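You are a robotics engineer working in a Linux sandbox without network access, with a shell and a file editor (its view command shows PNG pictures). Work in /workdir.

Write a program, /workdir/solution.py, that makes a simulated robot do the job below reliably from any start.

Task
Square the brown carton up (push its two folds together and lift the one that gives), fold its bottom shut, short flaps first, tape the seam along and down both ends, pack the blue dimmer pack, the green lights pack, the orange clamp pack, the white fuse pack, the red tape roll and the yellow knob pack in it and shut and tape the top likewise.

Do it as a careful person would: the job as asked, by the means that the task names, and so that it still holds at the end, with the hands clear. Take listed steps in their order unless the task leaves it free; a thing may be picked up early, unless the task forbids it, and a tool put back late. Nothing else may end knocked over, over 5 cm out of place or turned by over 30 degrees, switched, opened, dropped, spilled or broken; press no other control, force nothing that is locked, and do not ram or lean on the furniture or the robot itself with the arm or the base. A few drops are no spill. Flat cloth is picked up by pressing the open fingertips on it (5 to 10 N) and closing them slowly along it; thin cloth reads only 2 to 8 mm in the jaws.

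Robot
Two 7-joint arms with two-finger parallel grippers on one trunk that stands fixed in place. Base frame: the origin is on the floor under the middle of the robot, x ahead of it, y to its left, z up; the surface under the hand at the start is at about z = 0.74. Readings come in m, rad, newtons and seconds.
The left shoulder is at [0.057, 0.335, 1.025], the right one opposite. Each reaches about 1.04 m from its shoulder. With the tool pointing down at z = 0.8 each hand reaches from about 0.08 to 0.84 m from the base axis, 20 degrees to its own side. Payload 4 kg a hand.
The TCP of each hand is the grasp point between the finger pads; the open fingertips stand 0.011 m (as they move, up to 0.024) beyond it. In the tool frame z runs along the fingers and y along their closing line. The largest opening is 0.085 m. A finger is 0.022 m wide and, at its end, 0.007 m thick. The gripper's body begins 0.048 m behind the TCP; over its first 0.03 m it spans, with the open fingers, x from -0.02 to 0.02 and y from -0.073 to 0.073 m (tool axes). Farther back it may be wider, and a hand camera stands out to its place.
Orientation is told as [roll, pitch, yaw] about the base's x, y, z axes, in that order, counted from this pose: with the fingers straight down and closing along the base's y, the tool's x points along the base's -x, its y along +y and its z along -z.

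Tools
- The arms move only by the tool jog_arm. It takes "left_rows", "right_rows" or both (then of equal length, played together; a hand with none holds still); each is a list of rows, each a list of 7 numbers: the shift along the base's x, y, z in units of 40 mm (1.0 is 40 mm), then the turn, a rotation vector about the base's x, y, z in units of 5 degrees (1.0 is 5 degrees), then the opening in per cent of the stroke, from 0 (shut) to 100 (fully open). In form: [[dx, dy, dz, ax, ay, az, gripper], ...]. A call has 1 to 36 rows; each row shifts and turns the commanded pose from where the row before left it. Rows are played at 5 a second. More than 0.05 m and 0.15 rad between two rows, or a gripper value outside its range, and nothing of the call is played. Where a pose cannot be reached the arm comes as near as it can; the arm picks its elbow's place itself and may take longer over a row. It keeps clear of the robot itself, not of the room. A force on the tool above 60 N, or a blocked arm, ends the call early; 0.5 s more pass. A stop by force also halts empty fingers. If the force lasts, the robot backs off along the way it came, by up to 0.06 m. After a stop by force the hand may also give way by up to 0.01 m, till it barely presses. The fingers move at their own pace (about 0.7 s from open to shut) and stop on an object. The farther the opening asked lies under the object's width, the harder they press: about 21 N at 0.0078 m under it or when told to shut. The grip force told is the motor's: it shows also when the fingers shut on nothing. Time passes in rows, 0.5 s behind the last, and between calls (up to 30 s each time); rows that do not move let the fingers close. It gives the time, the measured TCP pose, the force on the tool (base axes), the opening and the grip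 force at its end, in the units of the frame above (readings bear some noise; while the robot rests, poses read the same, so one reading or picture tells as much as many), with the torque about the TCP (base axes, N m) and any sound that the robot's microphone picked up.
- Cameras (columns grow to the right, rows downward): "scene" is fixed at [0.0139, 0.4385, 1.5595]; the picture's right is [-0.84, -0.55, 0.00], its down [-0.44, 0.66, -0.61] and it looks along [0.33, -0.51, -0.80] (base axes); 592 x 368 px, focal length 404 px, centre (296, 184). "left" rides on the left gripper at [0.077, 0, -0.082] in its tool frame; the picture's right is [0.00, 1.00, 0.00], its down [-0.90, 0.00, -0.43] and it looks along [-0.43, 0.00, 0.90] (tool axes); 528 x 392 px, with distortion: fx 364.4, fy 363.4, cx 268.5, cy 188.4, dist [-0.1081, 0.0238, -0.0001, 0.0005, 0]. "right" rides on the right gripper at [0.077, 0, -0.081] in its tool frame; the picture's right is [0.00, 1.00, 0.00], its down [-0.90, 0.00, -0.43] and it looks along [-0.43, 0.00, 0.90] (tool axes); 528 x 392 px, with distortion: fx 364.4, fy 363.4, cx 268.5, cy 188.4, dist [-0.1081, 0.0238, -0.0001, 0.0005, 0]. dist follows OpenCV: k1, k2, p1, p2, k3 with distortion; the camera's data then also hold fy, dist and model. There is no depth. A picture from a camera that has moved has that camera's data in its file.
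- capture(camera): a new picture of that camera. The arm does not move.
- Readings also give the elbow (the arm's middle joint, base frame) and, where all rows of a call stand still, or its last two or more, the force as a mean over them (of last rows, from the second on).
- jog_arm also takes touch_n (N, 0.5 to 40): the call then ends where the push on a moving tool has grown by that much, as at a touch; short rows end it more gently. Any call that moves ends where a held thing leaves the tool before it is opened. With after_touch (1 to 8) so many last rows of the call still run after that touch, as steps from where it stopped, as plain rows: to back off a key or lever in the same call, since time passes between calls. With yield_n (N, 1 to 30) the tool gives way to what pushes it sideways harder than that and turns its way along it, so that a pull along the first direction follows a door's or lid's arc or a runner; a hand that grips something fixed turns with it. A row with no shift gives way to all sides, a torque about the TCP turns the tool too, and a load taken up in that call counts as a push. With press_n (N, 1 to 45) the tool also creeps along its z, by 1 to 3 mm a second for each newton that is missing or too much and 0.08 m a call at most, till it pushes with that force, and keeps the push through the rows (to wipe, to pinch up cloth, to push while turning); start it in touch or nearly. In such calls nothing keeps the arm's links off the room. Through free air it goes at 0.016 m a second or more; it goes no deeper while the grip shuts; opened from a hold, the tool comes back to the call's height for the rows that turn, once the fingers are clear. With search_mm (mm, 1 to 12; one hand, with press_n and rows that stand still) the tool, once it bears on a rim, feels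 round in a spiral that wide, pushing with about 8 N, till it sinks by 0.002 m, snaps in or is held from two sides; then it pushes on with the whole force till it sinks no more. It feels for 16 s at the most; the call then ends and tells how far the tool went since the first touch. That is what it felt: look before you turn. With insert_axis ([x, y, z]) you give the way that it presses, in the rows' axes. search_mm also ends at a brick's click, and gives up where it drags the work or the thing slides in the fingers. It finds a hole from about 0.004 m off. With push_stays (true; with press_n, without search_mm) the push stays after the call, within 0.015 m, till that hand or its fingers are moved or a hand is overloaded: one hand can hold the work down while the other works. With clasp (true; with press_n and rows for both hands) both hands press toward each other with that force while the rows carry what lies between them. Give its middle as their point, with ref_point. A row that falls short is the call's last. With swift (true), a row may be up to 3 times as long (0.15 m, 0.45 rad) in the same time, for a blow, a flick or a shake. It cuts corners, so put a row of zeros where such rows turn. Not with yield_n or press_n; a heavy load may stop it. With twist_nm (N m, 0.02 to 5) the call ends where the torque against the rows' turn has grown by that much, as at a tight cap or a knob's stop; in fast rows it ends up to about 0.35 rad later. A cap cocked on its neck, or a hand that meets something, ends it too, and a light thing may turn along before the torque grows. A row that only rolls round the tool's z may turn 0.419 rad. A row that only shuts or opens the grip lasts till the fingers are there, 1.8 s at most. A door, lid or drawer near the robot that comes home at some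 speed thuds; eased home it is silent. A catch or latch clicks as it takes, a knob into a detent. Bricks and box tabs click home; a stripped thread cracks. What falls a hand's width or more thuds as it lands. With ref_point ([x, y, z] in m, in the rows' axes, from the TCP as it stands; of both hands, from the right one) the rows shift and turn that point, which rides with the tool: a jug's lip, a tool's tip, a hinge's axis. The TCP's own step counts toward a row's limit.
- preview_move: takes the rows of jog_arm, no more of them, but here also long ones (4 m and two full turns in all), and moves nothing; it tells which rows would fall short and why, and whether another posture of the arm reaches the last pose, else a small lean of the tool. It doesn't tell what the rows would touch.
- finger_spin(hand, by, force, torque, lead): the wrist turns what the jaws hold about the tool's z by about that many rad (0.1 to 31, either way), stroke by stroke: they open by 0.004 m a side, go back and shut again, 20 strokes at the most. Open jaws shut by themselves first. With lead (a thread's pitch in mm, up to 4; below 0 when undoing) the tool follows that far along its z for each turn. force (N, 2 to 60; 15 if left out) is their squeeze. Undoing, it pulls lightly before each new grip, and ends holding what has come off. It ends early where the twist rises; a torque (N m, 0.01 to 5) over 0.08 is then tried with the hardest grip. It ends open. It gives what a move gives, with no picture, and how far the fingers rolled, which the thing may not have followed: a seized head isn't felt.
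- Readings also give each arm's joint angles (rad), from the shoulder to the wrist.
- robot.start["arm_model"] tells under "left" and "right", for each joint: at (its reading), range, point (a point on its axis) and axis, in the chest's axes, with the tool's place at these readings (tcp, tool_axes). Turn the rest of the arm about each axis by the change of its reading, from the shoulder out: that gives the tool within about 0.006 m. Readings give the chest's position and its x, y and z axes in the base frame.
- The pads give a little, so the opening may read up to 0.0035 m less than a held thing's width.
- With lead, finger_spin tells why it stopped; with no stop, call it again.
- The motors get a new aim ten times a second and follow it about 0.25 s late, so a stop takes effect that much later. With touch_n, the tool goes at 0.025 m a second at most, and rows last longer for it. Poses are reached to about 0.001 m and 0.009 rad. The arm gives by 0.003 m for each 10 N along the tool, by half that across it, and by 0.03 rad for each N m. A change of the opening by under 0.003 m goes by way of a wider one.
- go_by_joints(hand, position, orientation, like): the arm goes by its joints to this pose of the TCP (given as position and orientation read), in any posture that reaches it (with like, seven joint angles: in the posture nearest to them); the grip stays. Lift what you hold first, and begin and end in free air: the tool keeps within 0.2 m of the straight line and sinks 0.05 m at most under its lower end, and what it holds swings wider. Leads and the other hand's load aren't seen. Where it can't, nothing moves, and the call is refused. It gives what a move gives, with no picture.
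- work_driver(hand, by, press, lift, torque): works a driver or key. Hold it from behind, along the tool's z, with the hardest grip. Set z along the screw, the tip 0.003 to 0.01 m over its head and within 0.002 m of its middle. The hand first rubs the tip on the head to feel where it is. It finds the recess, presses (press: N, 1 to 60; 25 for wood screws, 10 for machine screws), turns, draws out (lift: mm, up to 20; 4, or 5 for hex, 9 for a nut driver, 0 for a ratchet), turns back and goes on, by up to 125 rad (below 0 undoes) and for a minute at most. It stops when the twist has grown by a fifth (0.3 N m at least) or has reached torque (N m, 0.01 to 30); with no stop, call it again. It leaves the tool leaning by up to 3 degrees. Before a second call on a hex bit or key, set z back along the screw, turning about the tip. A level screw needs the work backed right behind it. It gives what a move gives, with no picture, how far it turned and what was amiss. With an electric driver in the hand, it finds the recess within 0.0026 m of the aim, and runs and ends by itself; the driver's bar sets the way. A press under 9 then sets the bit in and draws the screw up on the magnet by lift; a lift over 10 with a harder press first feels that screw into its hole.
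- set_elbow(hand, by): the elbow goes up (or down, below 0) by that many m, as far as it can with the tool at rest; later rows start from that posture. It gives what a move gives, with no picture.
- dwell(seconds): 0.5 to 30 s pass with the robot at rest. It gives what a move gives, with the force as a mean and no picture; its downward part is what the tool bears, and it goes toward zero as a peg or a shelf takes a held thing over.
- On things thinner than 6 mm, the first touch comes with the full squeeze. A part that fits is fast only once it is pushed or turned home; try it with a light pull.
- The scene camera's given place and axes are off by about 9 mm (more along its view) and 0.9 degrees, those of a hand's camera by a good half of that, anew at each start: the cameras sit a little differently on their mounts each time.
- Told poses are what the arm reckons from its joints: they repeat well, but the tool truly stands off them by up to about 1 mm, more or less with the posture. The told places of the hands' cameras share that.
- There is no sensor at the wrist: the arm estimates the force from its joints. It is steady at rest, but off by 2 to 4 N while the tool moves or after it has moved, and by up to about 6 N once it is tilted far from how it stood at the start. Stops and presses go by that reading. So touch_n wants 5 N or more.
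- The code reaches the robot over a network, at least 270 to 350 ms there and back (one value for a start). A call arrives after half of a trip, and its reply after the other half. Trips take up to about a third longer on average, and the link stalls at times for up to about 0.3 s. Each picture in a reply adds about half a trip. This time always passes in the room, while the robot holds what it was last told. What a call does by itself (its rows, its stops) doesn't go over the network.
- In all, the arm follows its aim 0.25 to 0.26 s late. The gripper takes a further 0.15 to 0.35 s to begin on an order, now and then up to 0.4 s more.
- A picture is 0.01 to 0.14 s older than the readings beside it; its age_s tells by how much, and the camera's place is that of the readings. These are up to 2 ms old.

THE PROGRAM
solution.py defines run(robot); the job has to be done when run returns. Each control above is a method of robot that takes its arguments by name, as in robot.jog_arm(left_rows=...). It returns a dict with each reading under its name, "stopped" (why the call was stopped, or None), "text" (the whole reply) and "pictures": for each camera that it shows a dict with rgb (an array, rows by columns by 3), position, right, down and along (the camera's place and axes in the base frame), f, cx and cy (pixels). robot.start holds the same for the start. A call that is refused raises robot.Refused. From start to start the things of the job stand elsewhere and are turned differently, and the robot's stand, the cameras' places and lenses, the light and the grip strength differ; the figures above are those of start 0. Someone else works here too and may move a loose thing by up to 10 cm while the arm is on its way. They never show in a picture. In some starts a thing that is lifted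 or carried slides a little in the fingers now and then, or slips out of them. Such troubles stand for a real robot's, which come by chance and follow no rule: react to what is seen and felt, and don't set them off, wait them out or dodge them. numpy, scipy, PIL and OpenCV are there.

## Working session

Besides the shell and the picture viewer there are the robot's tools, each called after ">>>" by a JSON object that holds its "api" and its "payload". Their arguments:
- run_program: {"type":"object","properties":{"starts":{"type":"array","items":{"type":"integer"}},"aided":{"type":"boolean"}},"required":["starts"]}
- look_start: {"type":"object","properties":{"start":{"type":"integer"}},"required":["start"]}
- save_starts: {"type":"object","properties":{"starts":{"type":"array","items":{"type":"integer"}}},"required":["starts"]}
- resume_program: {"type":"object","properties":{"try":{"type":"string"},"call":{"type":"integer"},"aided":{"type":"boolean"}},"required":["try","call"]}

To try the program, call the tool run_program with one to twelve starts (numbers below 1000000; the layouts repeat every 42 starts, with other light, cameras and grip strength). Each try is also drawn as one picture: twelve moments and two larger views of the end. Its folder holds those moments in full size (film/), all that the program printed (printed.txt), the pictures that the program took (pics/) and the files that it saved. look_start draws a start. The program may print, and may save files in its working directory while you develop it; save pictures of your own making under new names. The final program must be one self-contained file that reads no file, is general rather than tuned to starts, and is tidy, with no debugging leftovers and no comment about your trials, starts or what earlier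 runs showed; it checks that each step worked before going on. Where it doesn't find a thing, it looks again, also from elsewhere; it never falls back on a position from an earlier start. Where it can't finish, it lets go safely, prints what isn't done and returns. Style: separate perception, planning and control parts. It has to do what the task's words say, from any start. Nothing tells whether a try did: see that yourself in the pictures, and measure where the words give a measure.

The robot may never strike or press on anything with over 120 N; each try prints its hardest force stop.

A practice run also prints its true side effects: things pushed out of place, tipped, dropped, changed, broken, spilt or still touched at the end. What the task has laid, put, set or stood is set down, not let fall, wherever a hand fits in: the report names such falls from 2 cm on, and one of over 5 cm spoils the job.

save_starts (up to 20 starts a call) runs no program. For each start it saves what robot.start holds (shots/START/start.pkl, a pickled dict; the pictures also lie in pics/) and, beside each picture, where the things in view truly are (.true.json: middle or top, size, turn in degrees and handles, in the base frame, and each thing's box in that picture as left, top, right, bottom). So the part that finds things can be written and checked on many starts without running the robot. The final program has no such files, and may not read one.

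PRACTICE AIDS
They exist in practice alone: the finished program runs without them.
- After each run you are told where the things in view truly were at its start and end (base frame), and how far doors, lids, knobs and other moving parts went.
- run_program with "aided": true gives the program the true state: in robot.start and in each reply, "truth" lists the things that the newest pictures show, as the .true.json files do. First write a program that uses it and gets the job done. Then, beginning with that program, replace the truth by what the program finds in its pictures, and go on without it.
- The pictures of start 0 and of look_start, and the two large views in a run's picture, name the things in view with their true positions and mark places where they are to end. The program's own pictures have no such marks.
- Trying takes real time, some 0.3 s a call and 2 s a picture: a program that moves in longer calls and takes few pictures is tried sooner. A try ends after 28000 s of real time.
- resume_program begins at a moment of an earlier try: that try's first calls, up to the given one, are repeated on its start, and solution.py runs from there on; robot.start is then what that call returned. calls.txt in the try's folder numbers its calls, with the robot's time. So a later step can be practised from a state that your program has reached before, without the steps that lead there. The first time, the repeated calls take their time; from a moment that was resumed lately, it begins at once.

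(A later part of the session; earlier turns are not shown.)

```bash
cd /workdir; cat src/c_moves.py
```

```text
# ---------------------------------------------------------------- planning: the moves
# A move is a dict of the ways in which each hand can do its part, mostly in the frame of the thing worked on.
# The flat carton's frame lies on the table under the middle of its lower long wall, y toward the left fold.
# The squared carton's frame is in its middle, x along the seam, z toward the end that is being worked on.
# The tape gun's frame is in its roller, x toward the nose, y toward the roll.

CLASP_OPENING = 0.06
STRADDLE_OPENING = 0.07
HOLD_OPENING = 0.04
TURNING_STYLES = ((1, 33, 60), (1, 33, 72), (1, 47, 60), (1, 47, 72), (1, 60, 72), (-1, 60, 33), (-1, 60, 47), (-1, 60, 60))

GUN_PICK = frame((-0.188, 0.0335, 0), ry(-14) @ rz(180) @ DOWN)             # the hand on the lying gun
GUN_GRIP = frame((-0.1946, 0.0335, -0.005), ry(-35.7) @ rz(180) @ DOWN)     # with the handle's end against the palm
GUN_NOSE = vec(0.012, 0, -GUN_HALF)
GUN_BALLS = np.array([(0, 0, 0, 0.028), (-0.05, 0.025, 0, 0.035), (-0.105, 0.058, 0, 0.06), (-0.16, 0.035, 0, 0.03),
                      (-0.24, 0.0335, 0, 0.02), (-0.285, 0.0335, 0, 0.027)])


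def gun_load(grip):
    return np.column_stack([apply(inverse(grip), GUN_BALLS[:, :3]), GUN_BALLS[:, 3]])


def sighting(point, distance, R):
    """The hand's pose at which a point lies `distance` from its camera, amid what the fingers leave clear of the picture."""
    return with_point(point, R @ DOWN, (0.077 - distance * sin(16), 0, distance * cos(16) - 0.082))


def surveying(point, yaw, pitch):
    return [Way(abs(more) / 40, view=sighting(point, distance, rz(yaw) @ ry(pitch + more)))
            for distance, more in ((0.43, 0), (0.41, 12), (0.45, -12))]


def viewing(hand, point, distance, yaw, side=None):
    """Look at a point from above, or from `side`; best with the picture's rows along the bearing `yaw`."""
    tilts = (0, 15, 30) if side is None else (50, 35)
    side = unit(vec(0.06 - point[0], 0.335 * SIDE[hand] - point[1], 0)) if side is None else side
    return {hand: [Way(cost + abs(tilt - tilts[0]) / 60,
                       view=sighting(point, distance + more, about(np.cross(EZ, side), tilt) @ rz(yaw + turn) @ ry(10)))
                   for turn, cost, more in ((-90, 0, 0), (90, 0, 0), (0, 0.3, 0.03), (180, 0.3, 0.03)) for tilt in tilts]}


def parking(hand, work):
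    """Hold the hand high on its own side, well away from the place of work."""
    spots = [vec(x, y * SIDE[hand], 1.12) for x, y in ((0.4, 0.36), (0.36, 0.46), (0.32, 0.56), (0.28, 0.66))]
    return {hand: [Way(abs(turn) / 400 + 0.1 * i + 8 * max(0, 0.42 - norm((spot - work)[:2])), park=frame(spot, rz(turn) @ DOWN))
                   for i, spot in enumerate(spots) for turn in (0, -90, 90, 180)]}


def dragging(start, goal):
    """Slide the flat carton over the table under the open fingertips."""
    def tips(z, turn, lean):
        return with_point((0, -0.07, z), rz(turn) @ ry(-lean) @ DOWN, (-FINGER * np.sign(lean), 0, tip_depth(STROKE)))

    course = [blend(start, goal, share) for share in np.linspace(0, 1, 4)]
    return [{hand: [Way(lean / 100, hover=start @ tips(0.12, turn, lean), above=start @ tips(0.025, turn, lean),
                        press=start @ tips(0.004, turn, lean), drag=course @ tips(0.004, turn, lean),
                        clear=goal @ tips(0.1, turn, lean)) for turn in (0,) for lean in (0, 20)]}
            for hand in ('right', 'left')]


def squaring(higher=0.0):
    """Push the folds together till the right one rises, lead it up and then past upright, as card springs back."""
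    def left(y, lean):
        return with_point((0, y, 2 * FINGER * sin(lean)), rx(-lean) @ rz(-90) @ DOWN, (-FINGER, 0, tip_depth(CLASP_OPENING)))

    def right(y, z, lean, finger, yaw):
        side = finger * (STROKE / 2 + 0.001 * (finger + 1)) * cos(yaw)
        return with_point((0, y, z), rx(lean) @ rz(yaw) @ DOWN, (0, side, tip_depth(STROKE)))

    def inward(a):
        return np.interp(a, (8, 20, 45), (0.025, 0.008, 0.002)), 0.11 * (1 - cos(a))

    def backing(a):
        return left(LENGTH / 2 - sum(inward(a)), np.interp(a, (20, 50, 90), (9, 13, 26)))

    def lifting(a, yaw):
        press, slide = inward(a)
        rise = WIDTH * sin(a) + np.interp(a, (8, 20, 90), (0.0087 + higher, 0.0024, -0.001))
        return right(-LENGTH / 2 - slide + press - WIDTH * cos(a), rise, 25, -1, yaw)

    def leaning(a, lean, yaw):
        return right(-LENGTH / 2 - 0.115 + STROKE - WIDTH * cos(a), 0.0035 + 0.137 * sin(a), lean, 1, yaw)

    opening, rising, over = (4, 8, 12, 16, 20), (30, 45, 60, 75, 90), np.linspace(99, 137, 5)
    near, up = left(LENGTH / 2 + 0.007, 9), backing(90)
    away = shifted(up, (0, 0.16, 0.24))
    ways = {'left': [Way(hover=raised(near, 0.12), above=raised(near, 0.02), down=near, push=backing(0),
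                         open=[backing(a) for a in opening], rise=[backing(a) for a in rising], level=[up] * 2,
                         leave=[shifted(up, (0, 0.03, 0)), away], over=[away] * 5, back=[away] * 3)], 'right': []}
    for yaw in (0, 180):
        near, up = right(-LENGTH / 2 - WIDTH - 0.010, 0.0087 + higher, 25, -1, yaw), leaning(90, 0, yaw)
        ways['right'].append(Way(
            hover=raised(near, 0.12), above=raised(near, 0.02), down=near, push=lifting(0, yaw),
            open=[lifting(a, yaw) for a in opening], rise=[lifting(a, yaw) for a in rising],
            level=[leaning(90, 25, yaw), up], leave=[up] * 2, over=[leaning(a, 0, yaw) for a in over],
            back=[leaning(115, 0, yaw), up, raised(up, 0.08)]))
    return ways


def wall_grip(normal, lean, slant, side, point):
    """Both fingertips on a wall; the hand stands `slant` degrees off it, toward `lean`, and may rock past 90."""
    R = axes_from(-(normal * sin(slant) + lean * cos(slant)), side * (normal * cos(slant) - lean * sin(slant)))
    edge = np.sign(cos(slant))
    return with_point(point + lean * FINGER * edge, R, (-FINGER * side * edge, 0, tip_depth(CLASP_OPENING)))


def clasping(course, goal, axis, half, middle, styles):
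    """Clasp the carton by the two walls that face along `axis` and lead it through `course`.

    A style is the direction that the hand leans to, the side of its camera and its slant at each pose.
    """
    ways = {hand: [] for hand in HANDS}
    for hand, (lean, side, slants) in itertools.product(HANDS, styles):
        normal, slants = axis * SIDE[hand], np.broadcast_to(slants, len(course))
        grips = [pose @ wall_grip(normal, lean, slant, side, middle + normal * (half - 0.006)) for pose, slant in zip(course, slants)]
        near, part = (shifted(grips[i], course[i][:3, :3] @ normal * 0.028) for i in (0, -1))
        ways[hand].append(Way(goal=goal, hover=raised(near, 0.1), near=near, clasp=grips[0], course=grips[1:-1],
                              land=grips[-1], part=part, clear=raised(part, 0.1)))
    return ways


def skimming(poses, corners, lifts):
    """The poses with the carton's lowest corner so far over the table."""
    return [raised(pose, TABLE_Z + lift - apply(pose, corners)[:, 2].min())
            for pose, lift in zip(poses, np.broadcast_to(lifts, len(poses)))]


def standing_up(start, goal):
    poses = skimming([blend(start, goal, share) for share in np.linspace(0, 1, 10)], TUBE.corners, 0.015)
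    leans = [EZ * sin(a) - EY * cos(a) for a in (20, 40, 60, 80)]
    styles = [(lean, side, slant) for lean in leans for side, slant in ((1, 33), (1, 47), (-1, 66))]
    return clasping([start] + poses + [goal], goal, EX, END, vec(0, 0, 0), styles)


def turning_over(start, middle):
    """Bring the carton to the pose `middle`, and turn it there end over end."""
    poses = [blend(start, middle, share) for share in np.linspace(0, 1, 4)]
    poses += [middle @ frame(R=ry(a)) for a in np.linspace(0, 180, 13)[1:]]
    shares = np.r_[np.zeros(5), np.linspace(0, 1, 13)[1:], 1]
    lifts = np.interp(shares[1:-1], (0, 0.3, 0.8, 1), (0.015, 0.05, 0.06, 0.03))
    course = [start] + skimming(poses, BOTTOM_TAPED.corners, lifts) + skimming(poses[-1:], BOTTOM_TAPED.corners, 0)
    styles = [(EZ, side, np.interp(shares, (0, 0.3, 0.7, 1), (first, 80, 100, 180 - last)))
              for side, first, last in TURNING_STYLES]
    return clasping(course, course[-1] @ frame(R=ry(180)), EY, WIDTH / 2 + CARD, EZ * -0.028, styles)


def reaching_sides():
    """The first part of turning the carton over."""
    return {hand: [Way(hover=way['hover'], near=way['near']) for way in ways]
            for hand, ways in turning_over(np.eye(4), np.eye(4)).items()}


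def swinging(start, goal, lift):
    """Pinch a long flap and swing the empty carton round by it; one move for each hand."""
    course = [raised(blend(start, goal, share), lift) for share in np.linspace(0, 1, 5)]
    grips = [frame((0, side * (WIDTH + CARD) / 2, RIM + 0.05), ry(pitch) @ rz(turn) @ DOWN)
             for side, turn, pitch in itertools.product((-1, 1), (0, 180), (0, -25, 25))]
    back = frame((0, 0, -0.07))
    return [{hand: [Way(hover=start @ grip @ back, pinch=start @ grip, lift=course[0] @ grip, course=course[1:] @ grip,
                        land=goal @ grip, clear=goal @ grip @ back) for grip in grips]} for hand in ('right', 'left')]


def folding(outward, hinge, last, radius, leans):
    """Push a flap in with shut fingers. `leans` holds choices of (outward, sideways) lean of the hand."""
    def tip(angle, lean, aside):
        run, face = EZ * cos(angle) - outward * sin(angle), outward * cos(angle) + EZ * sin(angle)
        lean = np.interp(angle, (110, 135), (lean, 9))
        R = about(outward, aside) @ axes_from(-(EZ * cos(lean) + outward * sin(lean)), outward)
        point = hinge + run * np.interp(angle, (0, 90), (0.05, radius)) + face * (CARD / 2 + FINGER * abs(face @ R[:, 0]))
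        return with_point(point, R, (0, 0, tip_depth(0)))

    return [Way(abs(lean[1]) / 100, hover=shifted(tip(0, *lean), outward * 0.025 + EZ * 0.04), beside=shifted(tip(0, *lean), outward * 0.025),
                fold=[tip(a, *lean) for a in np.linspace(0, last, 9)],
                back=[tip(a, *lean) for a in np.linspace(last, 40, 5)[1:]] + [shifted(tip(40, *lean), outward * 0.04 + EZ * 0.06)])
            for lean in leans]


def short_flaps(empty):
    """In the empty carton they can be folded so far that they stay level."""
    last, leans = (152, ((15, 0),)) if empty else (112, ((15, 0), (15, -20)))
    return {hand: folding(EX * SIDE[hand], vec(SIDE[hand] * (LENGTH + CARD) / 2, 0, RIM - CARD), last, 0.05, leans) for hand in HANDS}


def long_flaps(*hands):
    return {hand: folding(EY * SIDE[hand], vec(0, SIDE[hand] * (WIDTH + CARD) / 2, RIM), 97, 0.04,
                          ((30, 0), (45, 0), (30, -20 * SIDE[hand]), (30, 20 * SIDE[hand]))) for hand in hands}


def pressing(spot, depth, opening, turns, height=0.09):
    """The left hand's fingertips come down on a spot of the carton's top, with any of the turns given."""
    return {'left': [Way(cost, **{stage: with_point((*spot, TOP + z), R @ DOWN, (0, 0, tip_depth(opening)))
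                                  for stage, z in (('hover', height), ('press', -depth))}) for R, cost in turns]}


def keeping_short_flaps():
    return pressing((0, 0.028), 0.009, STROKE, [(rx(-3) @ rz(-90), 0), (rx(-10) @ rz(-90), 0.3)])


def straddling():
    """Hold both long flaps down, a finger on each."""
    turns = [(rz(yaw) @ ry(-lean), abs(yaw) / 150) for yaw, lean in ((0, 8), (0, 15), (-25, 8), (-25, 15), (-40, 22))]
    return pressing((-0.047, 0), 0.007, STRADDLE_OPENING, turns, 0.07)


def steadying():
    """Hold the carton down behind the gun."""
    turns = [(rz(yaw) @ rx(-lean) @ rz(-90), yaw / 150 + abs(lean - 30) / 50) for yaw in (0, 30) for lean in (30, 45)]
    return pressing((0.045, 0.02), 0.007, HOLD_OPENING, turns, 0.05)


def taping(grip):
    """Roll up the far end, along the seam and down the near end, and tilt the blade into the tape."""
    def at(*marks):
        return [frame((x, 0, TOP + z), ry(pitch) @ rx(90)) @ grip for x, z, pitch in marks]

    out, on = END + ROLLER, ROLLER - 0.004
    middle = Way(along=at((0.03, on, 86), (0, on, 74), (-0.03, on - 0.002, 62), (-0.06, on - 0.004, 50), (-0.09, on - 0.006, 38)))
    near = Way(corner=at((-0.09, on - 0.006, 38), (0.002 - END, on, 37), (-out, on + 0.003, 37), (-out - 0.009, 0.002, 37),
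                         (-out - 0.008, -0.014, 37)),
               press=at((0.008 - out, -0.014, 37)), leg=at((0.008 - out, -0.046, 37)), cut=at((0.008 - out, -0.046, 55)),
               leave=at((-out - 0.012, -0.044, 56), (-out - 0.025, -0.036, 66), (-out - 0.03, -0.01, 70)))
    return {'right': [Way(then=(middle, near), hover=at((out + 0.015, 0.08, 68)),
                          beside=at((out + 0.018, 0.03, 74), (out + 0.018, -0.015, 86), (out + 0.015, -0.048, 86)),
                          press=at((out - 0.014, -0.048, 86)), leg=at((out - 0.014, -0.01, 86)),
                          corner=at((out - 0.005, 0.004, 86), (END + 0.003, ROLLER, 86), (END - 0.006, on + 0.003, 86), (END - 0.016, on, 86)),
                          along=at((0.03, on, 86)))]}


def starting_tape(grip):
    """The left hand holds the flaps down while the right one begins to tape."""
    move = taping(grip)
    rest = len(move['right'][0].path) - 1
    return {'left': [Way(way.cost, hover=way['hover'], press=[way['press'][0]] * rest) for way in straddling()['left']], **move}


def tilted_gun(grip, angle):
    """The hand's pose when it keeps its pitch while the gun, held by `grip`, turns about its nose on the table."""
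    return frame(GUN_NOSE + ry(angle) @ (place(grip) - GUN_NOSE), GUN_PICK[:3, :3])


def taking_gun():
    """Lift the handle with a light grip, so that the gun swivels till the handle's end rests against the palm."""
    swivel = [tilted_gun(GUN_PICK, a) for a in range(5, 31, 5)]
    return {'right': [Way(hover=raised(GUN_PICK, 0.12), above=raised(GUN_PICK, 0.03), grip=GUN_PICK, swivel=swivel,
                          lift=raised(swivel[-1], 0.13))]}


def laying_gun(grip):
    tilt = np.degrees(np.arcsin(grip[0, 2]) - np.arcsin(GUN_PICK[0, 2]))
    lower = [tilted_gun(grip, a) for a in np.linspace(tilt, 0.6, 5)]
    return {'right': [Way(hover=raised(lower[0], 0.1), above=raised(lower[0], 0.01), lower=lower, clear=raised(lower[-1], 0.12))]}


def good_grip(good):
    """The hand on a good, across its width; it leans so that it keeps clear of the carton's end."""
    _, width, height = good.size
    pitch = np.interp(abs(good.along), (0.02, 0.021, 0.045, 0.062), (-12, 12, 12, 20))
    grip = with_point((0, 0, height / 2 - min(0.022, height - 0.006)), ry(pitch) @ rz(180) @ DOWN,
                      (FINGER * np.sign(pitch), 0, tip_depth(width)))
    grip[0, 3] = 0.012 * sin(pitch)
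    return grip


def packing(good, pose, box):
    """Take a good and set it on its place in the carton: the ways, for either hand."""
    length, width, height = good.size
    grip, high, ways = good_grip(good), place(box)[2] + RIM + FLAP + 0.06, []
    for facing in (0 if good.along < 0 else 180,) if abs(good.along) > 0.02 else (0, 180):
        put = box @ frame((good.along, 0, FLOOR + good.base + height / 2 + 0.001), rz(facing)) @ grip
        over = raised(put, high - place(put)[2])
        for turn in range(0, 360, 180 if length != width else 90):
            pick = pose @ frame(R=rz(turn)) @ grip
            up = blend(pick, over, 0.15)
            up[2, 3] = high
            ways.append(Way(hover=raised(pick, 0.1), above=raised(pick, 0.03), grip=pick, lift=raised(pick, 0.07),
                            course=[up, over], near=raised(put, 0.02), put=put, clear=over))
    return ways
```

```bash
cd /workdir; cat src/d_control.py src/e3_seeing.py
```

```text
# ---------------------------------------------------------------- control

class Arms:
    """The two arms: queues rows for them, plays the rows and keeps the latest readings."""

    ROW_TIME = 0.2
    ROWS_A_CALL = 36

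    def __init__(self, robot, planner):
        self.robot, self.planner, self.read = robot, planner, robot.start
        self.aim = {h: self.pose(h) for h in HANDS}         # where the queued rows end
        self.opening = {h: STROKE for h in HANDS}
        self.load = {h: NO_LOAD for h in HANDS}
        self.holding = {}                                   # for each hand that holds something: its width
        self.queue, self.heard = [], []

    def call(self, name, **arguments):
        reply = getattr(self.robot, name)(**arguments)
        for sounds in re.findall(r'heard: (.*)', reply['text']):
            self.heard += sounds.split(', ')
        if 'left_position' in reply:
            self.read = reply
        return reply

    def check_hold(self):
        for hand, width in list(self.holding.items()):
            if abs(self.width(hand) - width) > 0.007:
                self.queue, self.aim = [], {h: self.pose(h) for h in HANDS}
                self.let_go(hand)
                raise Lost(f'the {hand} hand has lost its hold')

    def let_go(self, hand):
        self.holding.pop(hand, None)
        self.load[hand] = NO_LOAD

    def pose(self, hand):
        turn = Rotation.from_euler('xyz', self.read[hand + '_orientation']).as_matrix()
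        return frame(self.read[hand + '_position'], turn @ DOWN)

    def joints(self, hand):
        return np.array(self.read[hand + '_joint angles'])

    def force(self, hand):
        return np.array(self.read[hand + '_ft_force'])

    def width(self, hand):
        return self.read[hand + '_width']

    def picture(self, camera):
        return self.call('capture', camera=camera)['pictures'][camera]

    def add(self, paths, speed=0.24, turn=0.74, opening=None):
        """Queue a path (or one pose) for each of the hands named, to be played together."""
        self.opening.update(opening or {})
        paths = {h: np.reshape(path, (-1, 4, 4)) for h, path in paths.items()}
        for i in range(max(map(len, paths.values()))):
            goal = {h: path[min(i, len(path) - 1)] for h, path in paths.items()}
            n = max(pieces(self.aim[h], goal[h], speed * self.ROW_TIME, turn * self.ROW_TIME) for h in goal)
            for j in range(n):
                poses = {h: blend(self.aim[h], goal[h], (j + 1) / n) for h in goal}
                self.queue.append((dict(self.aim) if j == 0 else {**self.queue[-1][0], **self.queue[-1][1]},
                                   poses, dict(self.opening)))
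            self.aim.update(goal)
        return self

    def follow(self, ways, stage, speed=0.24, turn=0.74, opening=None):
        """Queue one stage of each hand's way; with `opening`, all these hands take it."""
        return self.add({h: way[stage] for h, way in ways.items()}, speed, turn,
                        None if opening is None else dict.fromkeys(ways, opening))

    def pause(self, hands, rows, opening=None):
        """Queue rows that stand still."""
        return self.add({h: [self.aim[h]] * rows for h in hands}, opening=None if opening is None else dict.fromkeys(hands, opening))

    def play(self, **options):
        """Play the queue. Returns whether it ended early at a touch."""
        queue, self.queue = self.queue, []
        while queue:
            part, queue = queue[:self.ROWS_A_CALL], queue[self.ROWS_A_CALL:]
            hands = [h for h in HANDS if any(h in poses for _, poses, _ in part)]
            rows = {h + '_rows': [self.row(before[h], poses.get(h, before[h]), opening[h])
                                  for before, poses, opening in part] for h in hands}
            stop = self.call('jog_arm', **rows, **options)['stopped']
            self.check_hold()
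            if not stop:
                continue
            goal, row = dict(self.aim), re.search(r'row (\d+)', stop)
            self.aim = {h: self.pose(h) for h in HANDS}
            if 'touch_n' in options and 'touch' in stop:
                return True
            if 'left the tool' not in stop or not row:
                raise Trouble('an arm was stopped: ' + stop)
            left_over = part[int(row.group(1)) - 1:] + queue        # a pushing hand came free: go on
            before, poses, opening = left_over[0]
            self.add({**before, **poses}, opening=opening)
            queue, self.queue = self.queue + left_over[1:], []
            self.aim, self.opening = goal, dict(left_over[-1][2])
        return False

    @staticmethod
    def row(before, after, opening):
        step, turn = (place(after) - place(before)) / 0.04, np.degrees(turn_between(before, after)) / 5
        return [*map(float, step), *map(float, turn), float(np.clip(100 * opening / STROKE, 0, 100))]

    def move(self, paths, speed=0.24, turn=0.74, opening=None, **options):
        return self.add(paths, speed, turn, opening).play(**options)

    def swing(self, hand, postures):
        """Go straight through joint space to each of the postures. Returns whether the robot let it."""
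        self.play()
        for goal in postures:
            start = self.joints(hand)
            steps = np.linspace(start, goal, int(np.abs(goal - start).max() / 1.1) + 2)
            for before, q in zip(steps, steps[1:]):
                if not (self.go_to(hand, q) or self.go_to(hand, (before + q) / 2) and self.go_to(hand, q)):
                    return False
        return True

    def go_to(self, hand, q):
        p, R, _, _ = self.planner.chains[hand].forward(q[None])
        angles = Rotation.from_matrix(R[0] @ DOWN).as_euler('xyz')
        try:
            stop = self.call('go_by_joints', hand=hand, position=p[0].tolist(), orientation=angles.tolist(), like=q.tolist())['stopped']
        except self.robot.Refused:
            return False
        self.aim[hand] = self.pose(hand)
        self.check_hold()
        if stop:
            raise Trouble('an arm was stopped: ' + stop)
        return True

    def set_elbow_for(self, hand, way, touches):
        """With the tool at rest, put the elbow where it is best for a way that goes on from here."""
        self.play()
        cost, rise, _ = self.planner.rate_sequel(hand, self.joints(hand)[None], way, self.load[hand], touches)
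        say('elbow', cost, rise)
        if abs(rise[0]) > 0.003:
            self.call('set_elbow', hand=hand, by=float(rise[0]))

    def grasp(self, hand, width, opening=0):
        """Shut the fingers on something that is `width` wide."""
        self.pause([hand], 1, opening).play()
        self.holding[hand] = width
        self.check_hold()

    def release(self, hand, opening):
        self.play()
        self.let_go(hand)
        self.pause([hand], 1, opening).play()

    def approach(self, moves, touches=(), opening=None):
        """Choose among moves, and among their ways, and go to the start. Returns each hand's way, or None."""
        self.play()
        cost, order = BARRED, None
        for move in moves if isinstance(moves, list) else [moves]:
            cost, order = min((cost, order), self.planner.choose(self, move, touches), key=lambda pair: pair[0])
            if cost < GOOD * len(move):
                break
        if order is None:
            return None
        plans = dict(order)
        if opening is not None:
            self.opening.update({h: opening[h] if isinstance(opening, dict) else opening for h in plans})
        if len(order) == 2 and not any(plan.postures for plan in plans.values()) and \
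                ball_gap(plans['left'].lead_balls[:, None], plans['right'].lead_balls).min() > 0.04:
            self.add({h: refine([self.aim[h]] + plan.lead, step=0.047, turn=0.146)[0][1:] for h, plan in order})
        else:
            for hand, plan in order:
                if plan.lead:
                    self.add({hand: plan.lead})
                if plan.postures:
                    if not self.swing(hand, plan.postures):
                        return None
                    self.add({hand: plan.way.path[0]})
        self.play()
        self.aim.update({h: self.pose(h) for h in plans})
        return {h: plan.way for h, plan in order}


# ---------------------------------------------------------------- perception: what the views tell

def wood_border(views, places, along, inward):
    """Among the places, the one where wood begins: on the lines `along`, going `inward`."""
    points, step, contrast = places[:, None, None] * inward + along + EZ * TABLE_Z, 0.008 * inward, 0
    for view in views:
        (inner, clear_inner), (outer, clear_outer) = ((view.at(view.colour('wood'), p), view.at(view.clear, p))
                                                      for p in (points + step, points - step))
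        contrast = contrast + ((inner - outer) * clear_inner * clear_outer).sum(1)
    contrast = ndimage.uniform_filter1d(contrast, 7)
    return places[contrast.argmax()] if contrast.max() > 15 else None


def table_front(views):
    return wood_border(views, np.arange(0.1, 0.58, 0.002), np.arange(-0.6, 0.4, 0.01)[:, None] * EY, EX)


def table_end(views, front):
    """Where the table meets the wall on the robot's right."""
    return wood_border(views, np.arange(-0.98, -0.62, 0.002), np.arange(front + 0.02, front + 0.5, 0.005)[:, None] * EX, EY)


def likely(thing, fit):
    """Whether enough of the model's edges and colour was found."""
    return fit.edges > (0.15 if thing.name == 'carton' else 0.25) and fit.colour > 0.4 * fit.seen and fit.seen > 0.25


def locate(thing, views, near, reach, turn):
    """Find a thing within `reach` (along x and y) and `turn` of a pose; a good may stand on its board or on the table."""
    fitter, shape = Fitter(thing, views), usual_shape(thing)
    levels = [stand(*place(near)[:2], yaw_of(near), thing, TABLE_Z + z) for z in (BOARD, 0)] if isinstance(thing, Good) else [near]
    fits = [fitter.finish(fitter.best_pose(level, shape, reach, turn), shape) for level in levels]
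    fit = max(fits, key=lambda fit: fit.edges * fit.seen + fitter.colour_weight * fit.colour)
    return fit if likely(thing, fit) else None


def moved_by(thing, views, pose, shape):
    """How far, by views from close by, a thing seems to be from a pose."""
    fitter = Fitter(thing, [view.halved() for view in views] if thing.name == 'carton' else views)
    fit = fitter.finish(fitter.best_pose(pose, shape, (0.11, 0.11), 15, favour=0.03), shape, reshaping=False)
    return distance_of(thing, fit.pose, pose) if likely(thing, fit) else np.inf


def in_hand(thing, view, tool, grip):
    """How a held thing sits in the fingers, between which it may have slid and turned: the hand's pose in its frame."""
    fitter = Fitter(thing, [view.halved()])
    fitter.spacing = 0.003
    stiffness = vec(0.15, 8, 1.5 if thing is GUN else 0.15, 0.15)
    best = np.zeros(4)          # shifts along the thing's axes and a turn about its y, in 4 mm and 2 degrees

    def grips(slips):
        poses = np.tile(grip, (len(slips), 1, 1))
        poses[:, :3, :3] = Rotation.from_rotvec(np.radians(2 * slips[:, 3:]) * EY).as_matrix() @ grip[:3, :3]
        poses[:, :3, 3] += 0.004 * slips[:, :3]
        return poses

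    for step, count in ((1, 6), (0.35, 3), (0.12, 3)):
        grid = np.arange(-count, count + 1) * step
        slips = best + np.array(list(itertools.product(grid, (-0.4 * step, 0, 0.4 * step), grid, grid)))
        scores = fitter.scores(fitter.marks(tool @ inverse(grips(best[None])[0]), ()), tool @ inverse(grips(slips)), 0.002 * step)
        best = slips[np.argmax(scores - 0.01 * np.log1p(slips ** 2 @ stiffness))]
    grip = grips(best[None])[0]
    return grip if fitter.result(tool @ inverse(grip), ()).edges > 0.2 else None


def taped(view, box, path):
    """At which points of a path round the carton the tape is seen: it is redder than the card beside it."""
    points = apply(box, np.asarray(path)[:, None] + vec(-0.05, -0.04, 0.04, 0.05, -0.01, 0, 0.01)[:, None] * EY)
    red = view.at(view.chroma()[0], points)
    return (np.median(red[:, 4:], 1) - np.median(red[:, :4], 1) > 0.13) & view.at(view.clear, points).all(1)


def seam_taped(view, box):
    """The share of the seam that is under tape."""
    return taped(view, box, [(x, 0, TOP + 0.001) for x in np.linspace(-0.085, 0.085, 18)]).mean()


def leg_length(view, box, end):
    """How far the tape runs down one end."""
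    depths = np.arange(0.014, 0.09, 0.002)
    return depths[np.argmin(np.r_[taped(view, box, [(end * END, 0, TOP - z) for z in depths[:-1]]), False])]
```

```bash
cd /workdir; cat src/e1_pictures.py src/e2_models.py
```

```text
# ---------------------------------------------------------------- perception: pictures

BEARINGS = 16                       # directions in which edges are told apart
MARGIN = 24                         # px by which a picture grows when its distortion is taken out
WHITE = (0.2, 0.11)                 # chroma of white under the room's light
HUES = {'red': (0, 11), 'orange': (27, 7), 'wood': (41, 5), 'brown': (42, 9),       # middle and spread
        'yellow': (58, 7), 'green': (165, 22), 'blue': (208, 11)}


def finger_hulls(opening):
    """Corners (tool frame) of convex parts that cover the fingers and their links."""
    y, z = opening / 2, tip_depth(opening)
    parts = ([(y - 0.001, z + 0.005), (y + 0.01, z + 0.005), (y + 0.018, z - 0.042), (y - 0.001, z - 0.042)],
             [(y - 0.001, z - 0.032), (y + 0.04, z - 0.04), (0.075, -0.058), (0.005, -0.058)])
    return [np.array([(x, side * a, b) for a, b in part for x in (-0.014, 0.014)]) for part in parts for side in (1, -1)]


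@functools.lru_cache(None)
def edge_kernel(bearing):
    """Answers to a short straight edge that runs along this bearing."""
    v, u = np.mgrid[-10:11, -10:11]
    along, across = u * cos(bearing) + v * sin(bearing), v * cos(bearing) - u * sin(bearing)
    kernel = across * np.exp(-(across / 1.1) ** 2 / 2 - (along / 4.5) ** 2 / 2)
    return np.float32(2 * kernel / np.abs(kernel).sum())


class View:
    """One picture without its distortion, the camera's pose, and which pixels the robot leaves clear."""

    def __init__(self, picture, mount):
        u, _, vt = np.linalg.svd(np.column_stack([picture[axis] for axis in ('right', 'down', 'along')]))
        self.told = frame(picture['position'], u @ vt)
        self.pose = self.told @ mount
        lens = np.array([(picture['f'], 0, picture['cx']), (0, picture.get('fy', picture['f']), picture['cy']), (0, 0, 1.0)])
        self.K = lens + MARGIN * np.outer((1, 1, 0), EZ)
        rows, columns = picture['rgb'].shape[:2]
        u, v = cv2.initUndistortRectifyMap(lens, np.array(picture.get('dist', np.zeros(5)), float), None, self.K,
                                           (columns + 2 * MARGIN, rows + 2 * MARGIN), cv2.CV_32F)
        self.rgb = cv2.remap(np.ascontiguousarray(picture['rgb']), u, v, cv2.INTER_CUBIC, borderMode=cv2.BORDER_REPLICATE)
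        self.clear = np.uint8((u > 2) & (u < columns - 3) & (v > 2) & (v < rows - 3))
        self.maps = {}

    def pixels(self, points):
        """Column, row and depth of points in the base frame."""
        u, v, depth = np.moveaxis(apply(inverse(self.pose), points) @ self.K.T, -1, 0)
        return u / np.maximum(depth, 0.005), v / np.maximum(depth, 0.005), depth

    def hide_hull(self, corners):
        u, v, _ = self.pixels(corners)
        cv2.fillConvexPoly(self.clear, cv2.convexHull(np.int32(np.column_stack([u, v]))), 0)

    def hide_balls(self, balls):
        for u, v, depth, radius in zip(*self.pixels(balls[:, :3]), balls[:, 3]):
            if depth > 2 * radius:
                cv2.circle(self.clear, (int(u), int(v)), int(1.1 * radius * self.K[0, 0] / depth), 0, -1)

    def index(self, u, v):
        """Where these pixels lie in a flattened map; those outside come to lie on its empty border."""
        rows, columns = self.clear.shape
        return np.clip(v + 0.5, 0, rows - 1).astype(np.int32) * columns + np.clip(u + 0.5, 0, columns - 1).astype(np.int32)

    def at(self, image, points):
        return image.ravel()[self.index(*self.pixels(points)[:2])]

    def halved(self):
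        """The same at half the size, for things so near that their edges are soft."""
        view = copy.copy(self)
        view.rgb, view.K, view.maps = cv2.pyrDown(self.rgb), np.diag([0.5, 0.5, 1]) @ self.K, {}
        view.clear = np.ascontiguousarray(self.clear[::2, ::2])
        view.clear[-1], view.clear[:, -1] = 0, 0
        return view

    def edges(self, slack):
        """For each bearing, by how much an edge within `slack` px of a pixel stands out from its surroundings."""
        if 'edges' not in self.maps:
            r, g, b = np.moveaxis(np.log(self.rgb + np.float32(20)), -1, 0)
            image = np.dstack([(r + g + b) / 3, 1.5 * (r - g), 1.2 * (g - b)])
            answers = [norm(cv2.filter2D(image, -1, edge_kernel(180 * i / BEARINGS)), axis=2) for i in range(BEARINGS)]
            level = cv2.GaussianBlur(np.mean(answers, 0), (0, 0), 5)
            self.maps['edges'] = [a * a / (a * a + (0.025 + 1.2 * level) ** 2) for a in answers]
        if slack not in self.maps:
            disc = cv2.getStructuringElement(cv2.MORPH_ELLIPSE, (2 * slack + 1,) * 2)
            wide = [cv2.GaussianBlur(cv2.dilate(a, disc), (0, 0), 0.6 + slack / 3) for a in self.maps['edges']]
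            self.maps[slack] = np.array([(a - cv2.blur(a, (31 + 4 * slack,) * 2)) * self.clear for a in wide])
        return self.maps[slack]

    def chroma(self):
        """Each pixel's colour, apart from its brightness: how far toward red, and how far from blue toward green."""
        if 'chroma' not in self.maps:
            r, g, b = np.moveaxis(np.log(cv2.GaussianBlur(self.rgb, (0, 0), 0.8) + np.float32(6)), -1, 0)
            self.maps['chroma'] = r - (g + b) / 2 - WHITE[0], 0.866 * (g - b) - WHITE[1]
        return self.maps['chroma']

    def colour(self, name):
        """How much each pixel is of the colour named, from 0 to 1."""
        if name not in self.maps:
            x, y = self.chroma()
            hue, strength = atan2(y, x), np.hypot(x, y)
            if name == 'white':
                like = np.clip(2 - strength / 0.12, 0, 1) * np.clip(self.rgb.mean(2) / 40 - 1.5, 0, 1)
            else:
                like = np.exp(-(wrap(hue - HUES[name][0]) / HUES[name][1]) ** 2 / 2) * np.clip(strength / 0.12 - 1, 0, 1)
            self.maps[name] = np.float32(like * self.clear)
        return self.maps[name]

    def features(self):
        """Rays (camera frame) to marked points of the picture, and their descriptors."""
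        if 'features' not in self.maps:
            finder = cv2.SIFT_create(1500, contrastThreshold=0.015, enable_precise_upscale=True)
            points, descriptors = finder.detectAndCompute(cv2.cvtColor(self.rgb, cv2.COLOR_RGB2GRAY), cv2.erode(self.clear, np.ones((9, 9))))
            rays = np.reshape([(*point.pt, 1) for point in points], (-1, 3)) @ inverse(self.K).T
            self.maps['features'] = rays / norm(rays, axis=1, keepdims=True), descriptors
        return self.maps['features']


def ray_miss(A, B, a, b):
    """By what angle (rad) the rays a of a camera at A and b of one at B fail to meet."""
    a, b, base = a @ A[:3, :3].T, b @ B[:3, :3].T, unit(place(B) - place(A))
    across_a, across_b = np.cross(base, a), np.cross(base, b)
    return (across_a * b).sum(1) / np.sqrt((across_a ** 2 + across_b ** 2).sum(1))


def mount_error(views):
    """How a hand's camera sits off its told place: so that rays to the same points meet, from all these views."""
    def mount(x):
        return frame(x[:3] * 0.003, Rotation.from_rotvec(x[3:] * 0.005).as_matrix())

    def misses(x, scatter):
        parts = [(ray_miss(A @ mount(x), B @ mount(x), a, b) / scatter, min(1, 25 / len(a))) for A, B, a, b in pairs]
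        return np.concatenate([2 * x] + [np.sign(miss) * np.sqrt(weight * np.log1p(miss ** 2)) for miss, weight in parts])

    pairs = []
    for first, second in itertools.combinations(views, 2):
        (a, marks_a), (b, marks_b) = first.features(), second.features()
        if min(len(a), len(b)) < 8 or norm(place(first.told) - place(second.told)) < 0.04:
            continue
        i, j = np.reshape([(m.queryIdx, m.trainIdx) for m, rival in cv2.BFMatcher().knnMatch(marks_a, marks_b, k=2)
                           if m.distance < 0.7 * rival.distance], (-1, 2)).astype(int).T
        good = np.abs(ray_miss(first.told, second.told, a[i], b[j])) < 0.05
        if good.sum() >= 8:
            pairs.append((first.told, second.told, a[i[good]], b[j[good]]))
    x = np.zeros(6)
    for scatter in (0.008, 0.003, 0.0012):
        x = optimize.least_squares(misses, x, args=(scatter,)).x
    return mount(x)


# ---------------------------------------------------------------- perception: models
# A model is a thing's look in its own frame: solid blocks, which show edges and hide each other, and level rings.

Block = namedtuple('Block', 'pose half colour ends')                # ends: how plain the edges of its -z and +z ends are
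Ring = namedtuple('Ring', 'centre inner outer colour')
Marks = namedtuple('Marks', 'points directions weights paints')     # what one camera should see of a model
Fit = namedtuple('Fit', 'pose shape edges colour seen')             # shares of edges and colour found, and of edges in view

SLIT = 0.0025                       # each flap is narrower than its wall by twice this
BLOCK_EDGES = [(k, np.roll((0, a, b), k)) for k in range(3) for a in (-1, 1) for b in (-1, 1)]
SLACKS = np.array([0, 2, 4, 7, 11])


def block(low, high, colour=None, pose=np.eye(4), ends=(1, 1)):
    low, high = vec(*low), vec(*high)
    return Block(pose @ frame((low + high) / 2), np.abs(high - low) / 2, colour, ends)


def panel(pose, width, hinge, lower, upper):
    """A wall, which reaches along y and z from its pose, and its two flaps, folded toward -x by these angles."""
    creases = [0.15 + 0.45 * abs(sin(angle)) for angle in (lower, upper)]
    return [block((-CARD / 2, -width, -hinge), (CARD / 2, width, hinge), 'brown', pose, creases)] + [
        block((-CARD / 2, SLIT - width, 0), (CARD / 2, width - SLIT, end * (FLAP + CARD / 2)), 'brown',
              pose @ frame((0, 0, end * hinge), ry(-end * angle)), (crease, 1)[::end])
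        for end, angle, crease in zip((-1, 1), (lower, upper), creases)]


def flat_model():
    """The upper layer: a short wall and a long one, with their flaps."""
    return (panel(frame((0, (LENGTH - WIDTH) / 2, 0.0085), ry(-90)), WIDTH / 2, RIM - CARD, 0, 0)
            + panel(frame((0, -WIDTH, 0.011), ry(-90)), LENGTH / 2, RIM, 0, 0))


def carton_model(shut, shear, *angles):
    """The upper flaps are folded in by the angles given, in the order of their sides: +x, +y, -x, -y."""
    parts, half = [], vec(LENGTH + CARD, WIDTH + CARD) / 2
    skew = np.array([(1, sin(shear)), (0, cos(shear))])
    for i, angle in enumerate(angles):
        short = i % 2 == 0
        pose = frame((*(skew @ (half * (cos(90 * i), sin(90 * i)))), 0), rz(90 * i - shear * short))
        parts += panel(pose, *((WIDTH / 2, RIM - CARD) if short else (LENGTH / 2, RIM)), 90 * shut, angle)
    return parts


def gun_model():
    """What shows from above of the gun on its side: roll, hub, handle and roller."""
    roll = vec(-0.105, 0.058, 0)
    return [Ring(roll + EZ * 0.024, 0.04, 0.055, 'orange'), Ring(roll + EZ * 0.025, 0.015, 0.037, 'blue'), Ring(EZ * 0.026, 0, ROLLER, None),
            block((-0.295, 0.0225, -0.012), (-0.17, 0.0445, 0.012), 'blue')]


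def good_model(good):
    colour = good.name.split()[0]
    if 'roll' in good.name:
        return [Ring(EZ * good.high[2], 0.015, good.high[0], colour)]
    return [block(good.low, good.high, colour)]


def model_of(thing, shape=()):
    if isinstance(thing, Carton):
        tape = block((-END, -TAPE / 2, TOP - 0.001), (END, TAPE / 2, TOP + 0.0015), 'orange', ends=(0, 0.5))
        return carton_model(thing.shut, *shape) + [tape] * (thing.long == 90)
    if isinstance(thing, Good):
        return good_model(thing)
    if thing is FLAT:
        return flat_model()
    if thing is LEAFLET:
        return [block((0, thing.low[1], 0), (0.003, thing.high[1], 0.328), 'white', frame(R=ry(LEAN)))]
    return gun_model() if thing is GUN else [block(thing.low, thing.high, 'blue')]


def usual_shape(thing):
    """Shear and flap angles of a carton that is as it should be."""
    return vec(0, *(thing.short, thing.long) * 2) if isinstance(thing, Carton) else vec()


def spread(half, spacing):
    n = max(1, round(2 * half / spacing))
    return half * ((2 * np.arange(n) + 1) / n - 1)


def block_marks(part, eye, spacing):
    """Edges of a block that face the eye, as rows (point, direction, weight), and points of the faces that do."""
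    eye = apply(inverse(part.pose), eye)
    facing = np.sign(eye) * (np.abs(eye) > part.half)
    edges, faces = [np.zeros((0, 7))], [np.zeros((0, 3))]
    for k, corner in BLOCK_EDGES:
        shown = (corner * facing > 0).sum()
        if shown and part.half[k] > 0.006:
            along = spread(part.half[k], spacing)[:, None] * np.eye(3)[k]
            plain = (1.0, 0.6)[shown - 1] * (part.ends[0], 1, part.ends[1])[corner[2] + 1]
            rest = np.tile([*part.pose[:3, k], plain * 2 * part.half[k] / len(along)], (len(along), 1))
            edges.append(np.hstack([apply(part.pose, corner * part.half + along), rest]))
    for k in np.flatnonzero(facing):
        if np.delete(part.half, k).min() > 0.006 and abs(eye[k]) - part.half[k] > 0.2 * norm(eye):
            grid = [[facing[k] * part.half[k]] if j == k else spread(part.half[j], 2 * spacing) for j in range(3)]
            faces.append(apply(part.pose, list(itertools.product(*grid))))
    return np.vstack(edges), np.vstack(faces)


def ring_marks(ring, eye, spacing):
    def circle(radius):
        a = spread(np.pi * radius, spacing) / radius
        out = np.column_stack([np.cos(a), np.sin(a), 0 * a])
        return np.column_stack([ring.centre + radius * out, np.cross(EZ, out), np.full(len(a), spacing)])

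    return np.vstack([circle(radius) for radius in (ring.inner, ring.outer) if radius]), circle((ring.inner + ring.outer) / 2)[:, :3]


def unhidden(points, eye, blocks):
    """Which points no block hides from the eye."""
    if not blocks:
        return np.ones(len(points), bool)
    into = inverse(np.array([part.pose for part in blocks]))
    half = np.array([part.half - 0.0005 for part in blocks])[:, None]
    start, end = (p @ into[:, :3, :3].transpose(0, 2, 1) + into[:, None, :3, 3] for p in (points, eye[None]))
    low, high = ((bound - start) / (end - start + 1e-12) for bound in (-half, half))
    enter, leave = np.minimum(low, high).max(2), np.maximum(low, high).min(2)
    return ~((enter < leave) & (leave > 0) & (enter < 1)).any(0)


def marks_of(model, pose, view, spacing):
    eye = apply(inverse(pose), place(view.pose))
    blocks = [part for part in model if isinstance(part, Block)]
    parts = [(block_marks if isinstance(part, Block) else ring_marks)(part, eye, spacing) for part in model]
    edges = np.vstack([edges for edges, _ in parts])
    edges = edges[unhidden(edges[:, :3], eye, blocks)]
    sight = edges[:, :3] - eye
    weights = edges[:, 6] * norm(np.cross(edges[:, 3:6], sight), axis=1) / norm(sight, axis=1)
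    paints = {colour: np.vstack([faces for part, (_, faces) in zip(model, parts) if part.colour == colour])
              for colour in {part.colour for part in model} - {None}}
    return Marks(edges[:, :3], edges[:, 3:6], weights, {c: p[unhidden(p, eye, blocks)] for c, p in paints.items()})


# ---------------------------------------------------------------- perception: fitting

def evidence(view, marks, poses, slack):
    """For each pose: length of the edges found, within `slack` m; length of those in view; share of the colour found."""
    cameras = np.float32(view.K @ (inverse(view.pose) @ poses)[:, :3])

    def project(points):
        u, v, depth = np.moveaxis(cameras[:, :, :3] @ np.float32(points.T) + cameras[:, :, 3:], 1, 0)
        depth = np.maximum(depth, 0.005)
        return u / depth, v / depth, depth

    u, v, depth = project(marks.points)
    du, dv, dd = np.moveaxis(cameras[:, :, :3] @ np.float32(marks.directions.T), 1, 0)
    bearing = np.rint(np.arctan2(dv - v * dd, du - u * dd) * (BEARINGS / np.pi)).astype(np.int32) % BEARINGS
    index = view.index(u, v)
    pixels = slack * view.K[0, 0] / np.median(depth[len(poses) // 2])
    found = view.edges(int(SLACKS[np.abs(SLACKS - pixels).argmin()])).ravel()[bearing * view.clear.size + index] @ marks.weights
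    painted = [view.colour(colour).ravel()[view.index(*project(points)[:2])] for colour, points in marks.paints.items()]
    painted = np.hstack([np.zeros((len(poses), 0)), *painted])
    return found, view.clear.ravel()[index] @ marks.weights, painted.sum(1) / max(painted.shape[1], 1)


class Fitter:
    """Finds the pose, and for a carton the shape, at which a thing's model agrees best with some views."""

    def __init__(self, thing, views):
        self.thing, self.views = thing, views
        self.spacing = np.clip(thing.size.max() / 25, 0.004, 0.012)
        self.colour_weight = 0.6 if isinstance(thing, Good) else 0.25

    def marks(self, pose, shape, spacing=None):
        model = model_of(self.thing, shape)
        return [marks_of(model, pose, view, spacing or self.spacing) for view in self.views]

    def measure(self, marks, poses, slack):
        """Edge length found and in view, colour found, and edge length in all."""
        chunks = np.array_split(poses, len(poses) // 2000 + 1)
        parts = np.array([np.hstack([evidence(view, m, chunk, slack) for chunk in chunks]) for view, m in zip(self.views, marks)])
        return *parts.sum(0), sum(m.weights.sum() for m in marks)

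    def scores(self, marks, poses, slack):
        found, _, colour, length = self.measure(marks, poses, slack)
        return found / length + self.colour_weight * colour / len(self.views)

    def around(self, pose, xs, ys, yaws):
        """Poses on the same level: shifted, and turned about the thing's middle."""
        x, y, yaw = (a.ravel() for a in np.meshgrid(xs, ys, yaws))
        poses, middle = np.tile(pose, (len(x), 1, 1)), apply(pose, self.thing.middle)
        turns = Rotation.from_rotvec(np.radians(yaw)[:, None] * EZ).as_matrix()
        poses[:, :3, :3] = turns @ pose[:3, :3]
        poses[:, :3, 3] = turns @ (place(pose) - middle) + middle + np.column_stack([x, y, 0 * x])
        return poses

    def turn_for(self, step):
        """The turn that moves the thing's ends by `step`."""
        return np.degrees(step / (0.45 * self.thing.size.max()))

    def settle(self, pose, shape, steps):
        """Climb to the best pose close by."""
        marks, grid = self.marks(pose, shape), np.arange(-2, 3)
        for step in steps:
            poses = self.around(pose, grid * step, grid * step, grid * self.turn_for(step))
            scores = self.scores(marks, poses, 0.5 * step)
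            pose = poses[scores.argmax()]
        return scores.max(), pose

    def candidates(self, near, shape, reach, turn, count=10):
        """The likeliest of the poses within `reach` (along x and y) and `turn` of a pose, each from a place of its own."""
        step = np.clip(self.thing.size.max() / 28, 0.005, 0.01)
        xs, ys, yaws = (np.linspace(-r, r, int(2 * r / s) // 2 * 2 + 3) for r, s in zip((*reach, turn), (step, step, self.turn_for(step))))
        marks = self.marks(near, shape, 2.2 * self.spacing)
        poses = self.around(near, xs, ys, yaws)
        scores, best = self.scores(marks, poses, 0.7 * step), []
        ends = poses[:, :2] @ np.column_stack([self.thing.corners[[0, -1]], (1, 1)]).T
        while len(best) < count and scores.max() > -1:
            best.append(scores.argmax())
            scores[np.abs(ends - ends[best[-1]]).max((1, 2)) < 2.2 * step] = -1
        return poses[best]

    def reshape(self, pose, shape, wide):
        """Try other values for the shear and for each flap's angle; what is usual is a little favoured."""
        usual = usual_shape(self.thing)
        for i in range(1 if self.thing.long == 90 else len(shape)):
            values = np.arange(-24, 109, 4) if wide and i else shape[i] + np.arange(-3, 4) * (1.6 if wide else 1.2 if i else 0.5)
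            trials = [np.r_[shape[:i], value, shape[i + 1:]] for value in values]
            worths = []
            for trial in trials:
                found, seen, _, _ = self.measure(self.marks(pose, trial), pose[None], 0.002 if wide else 0)
                worths.append((found[0] - 0.12 * seen[0]) / len(self.views) - 0.012 * np.log1p(((trial[i] - usual[i]) / 6) ** 2))
            shape = trials[np.argmax(worths)]
        return shape

    def result(self, pose, shape):
        found, seen, colour, length = self.measure(self.marks(pose, shape), pose[None], 0)
        return Fit(pose, shape, found[0] / max(seen[0], 1e-3), colour[0] / len(self.views), seen[0] / length)

    def best_pose(self, near, shape, reach, turn, favour=0.01):
        """The best pose far and wide; it has to beat the best one close by with `favour` to spare."""
        scores, poses = zip(*(self.settle(pose, shape, (0.004, 0.002)) for pose in (near, *self.candidates(near, shape, reach, turn))))
        return poses[np.argmax(np.r_[scores[0] + favour, scores[1:]])]

    def finish(self, pose, shape, reshaping=True):
        for wide in (True, False, False) if len(shape) and reshaping else ():
            shape = self.reshape(pose, shape, wide)
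            _, pose = self.settle(pose, shape, (0.0012,))
        return self.result(self.settle(pose, shape, (0.001, 0.0004))[1], shape)
```

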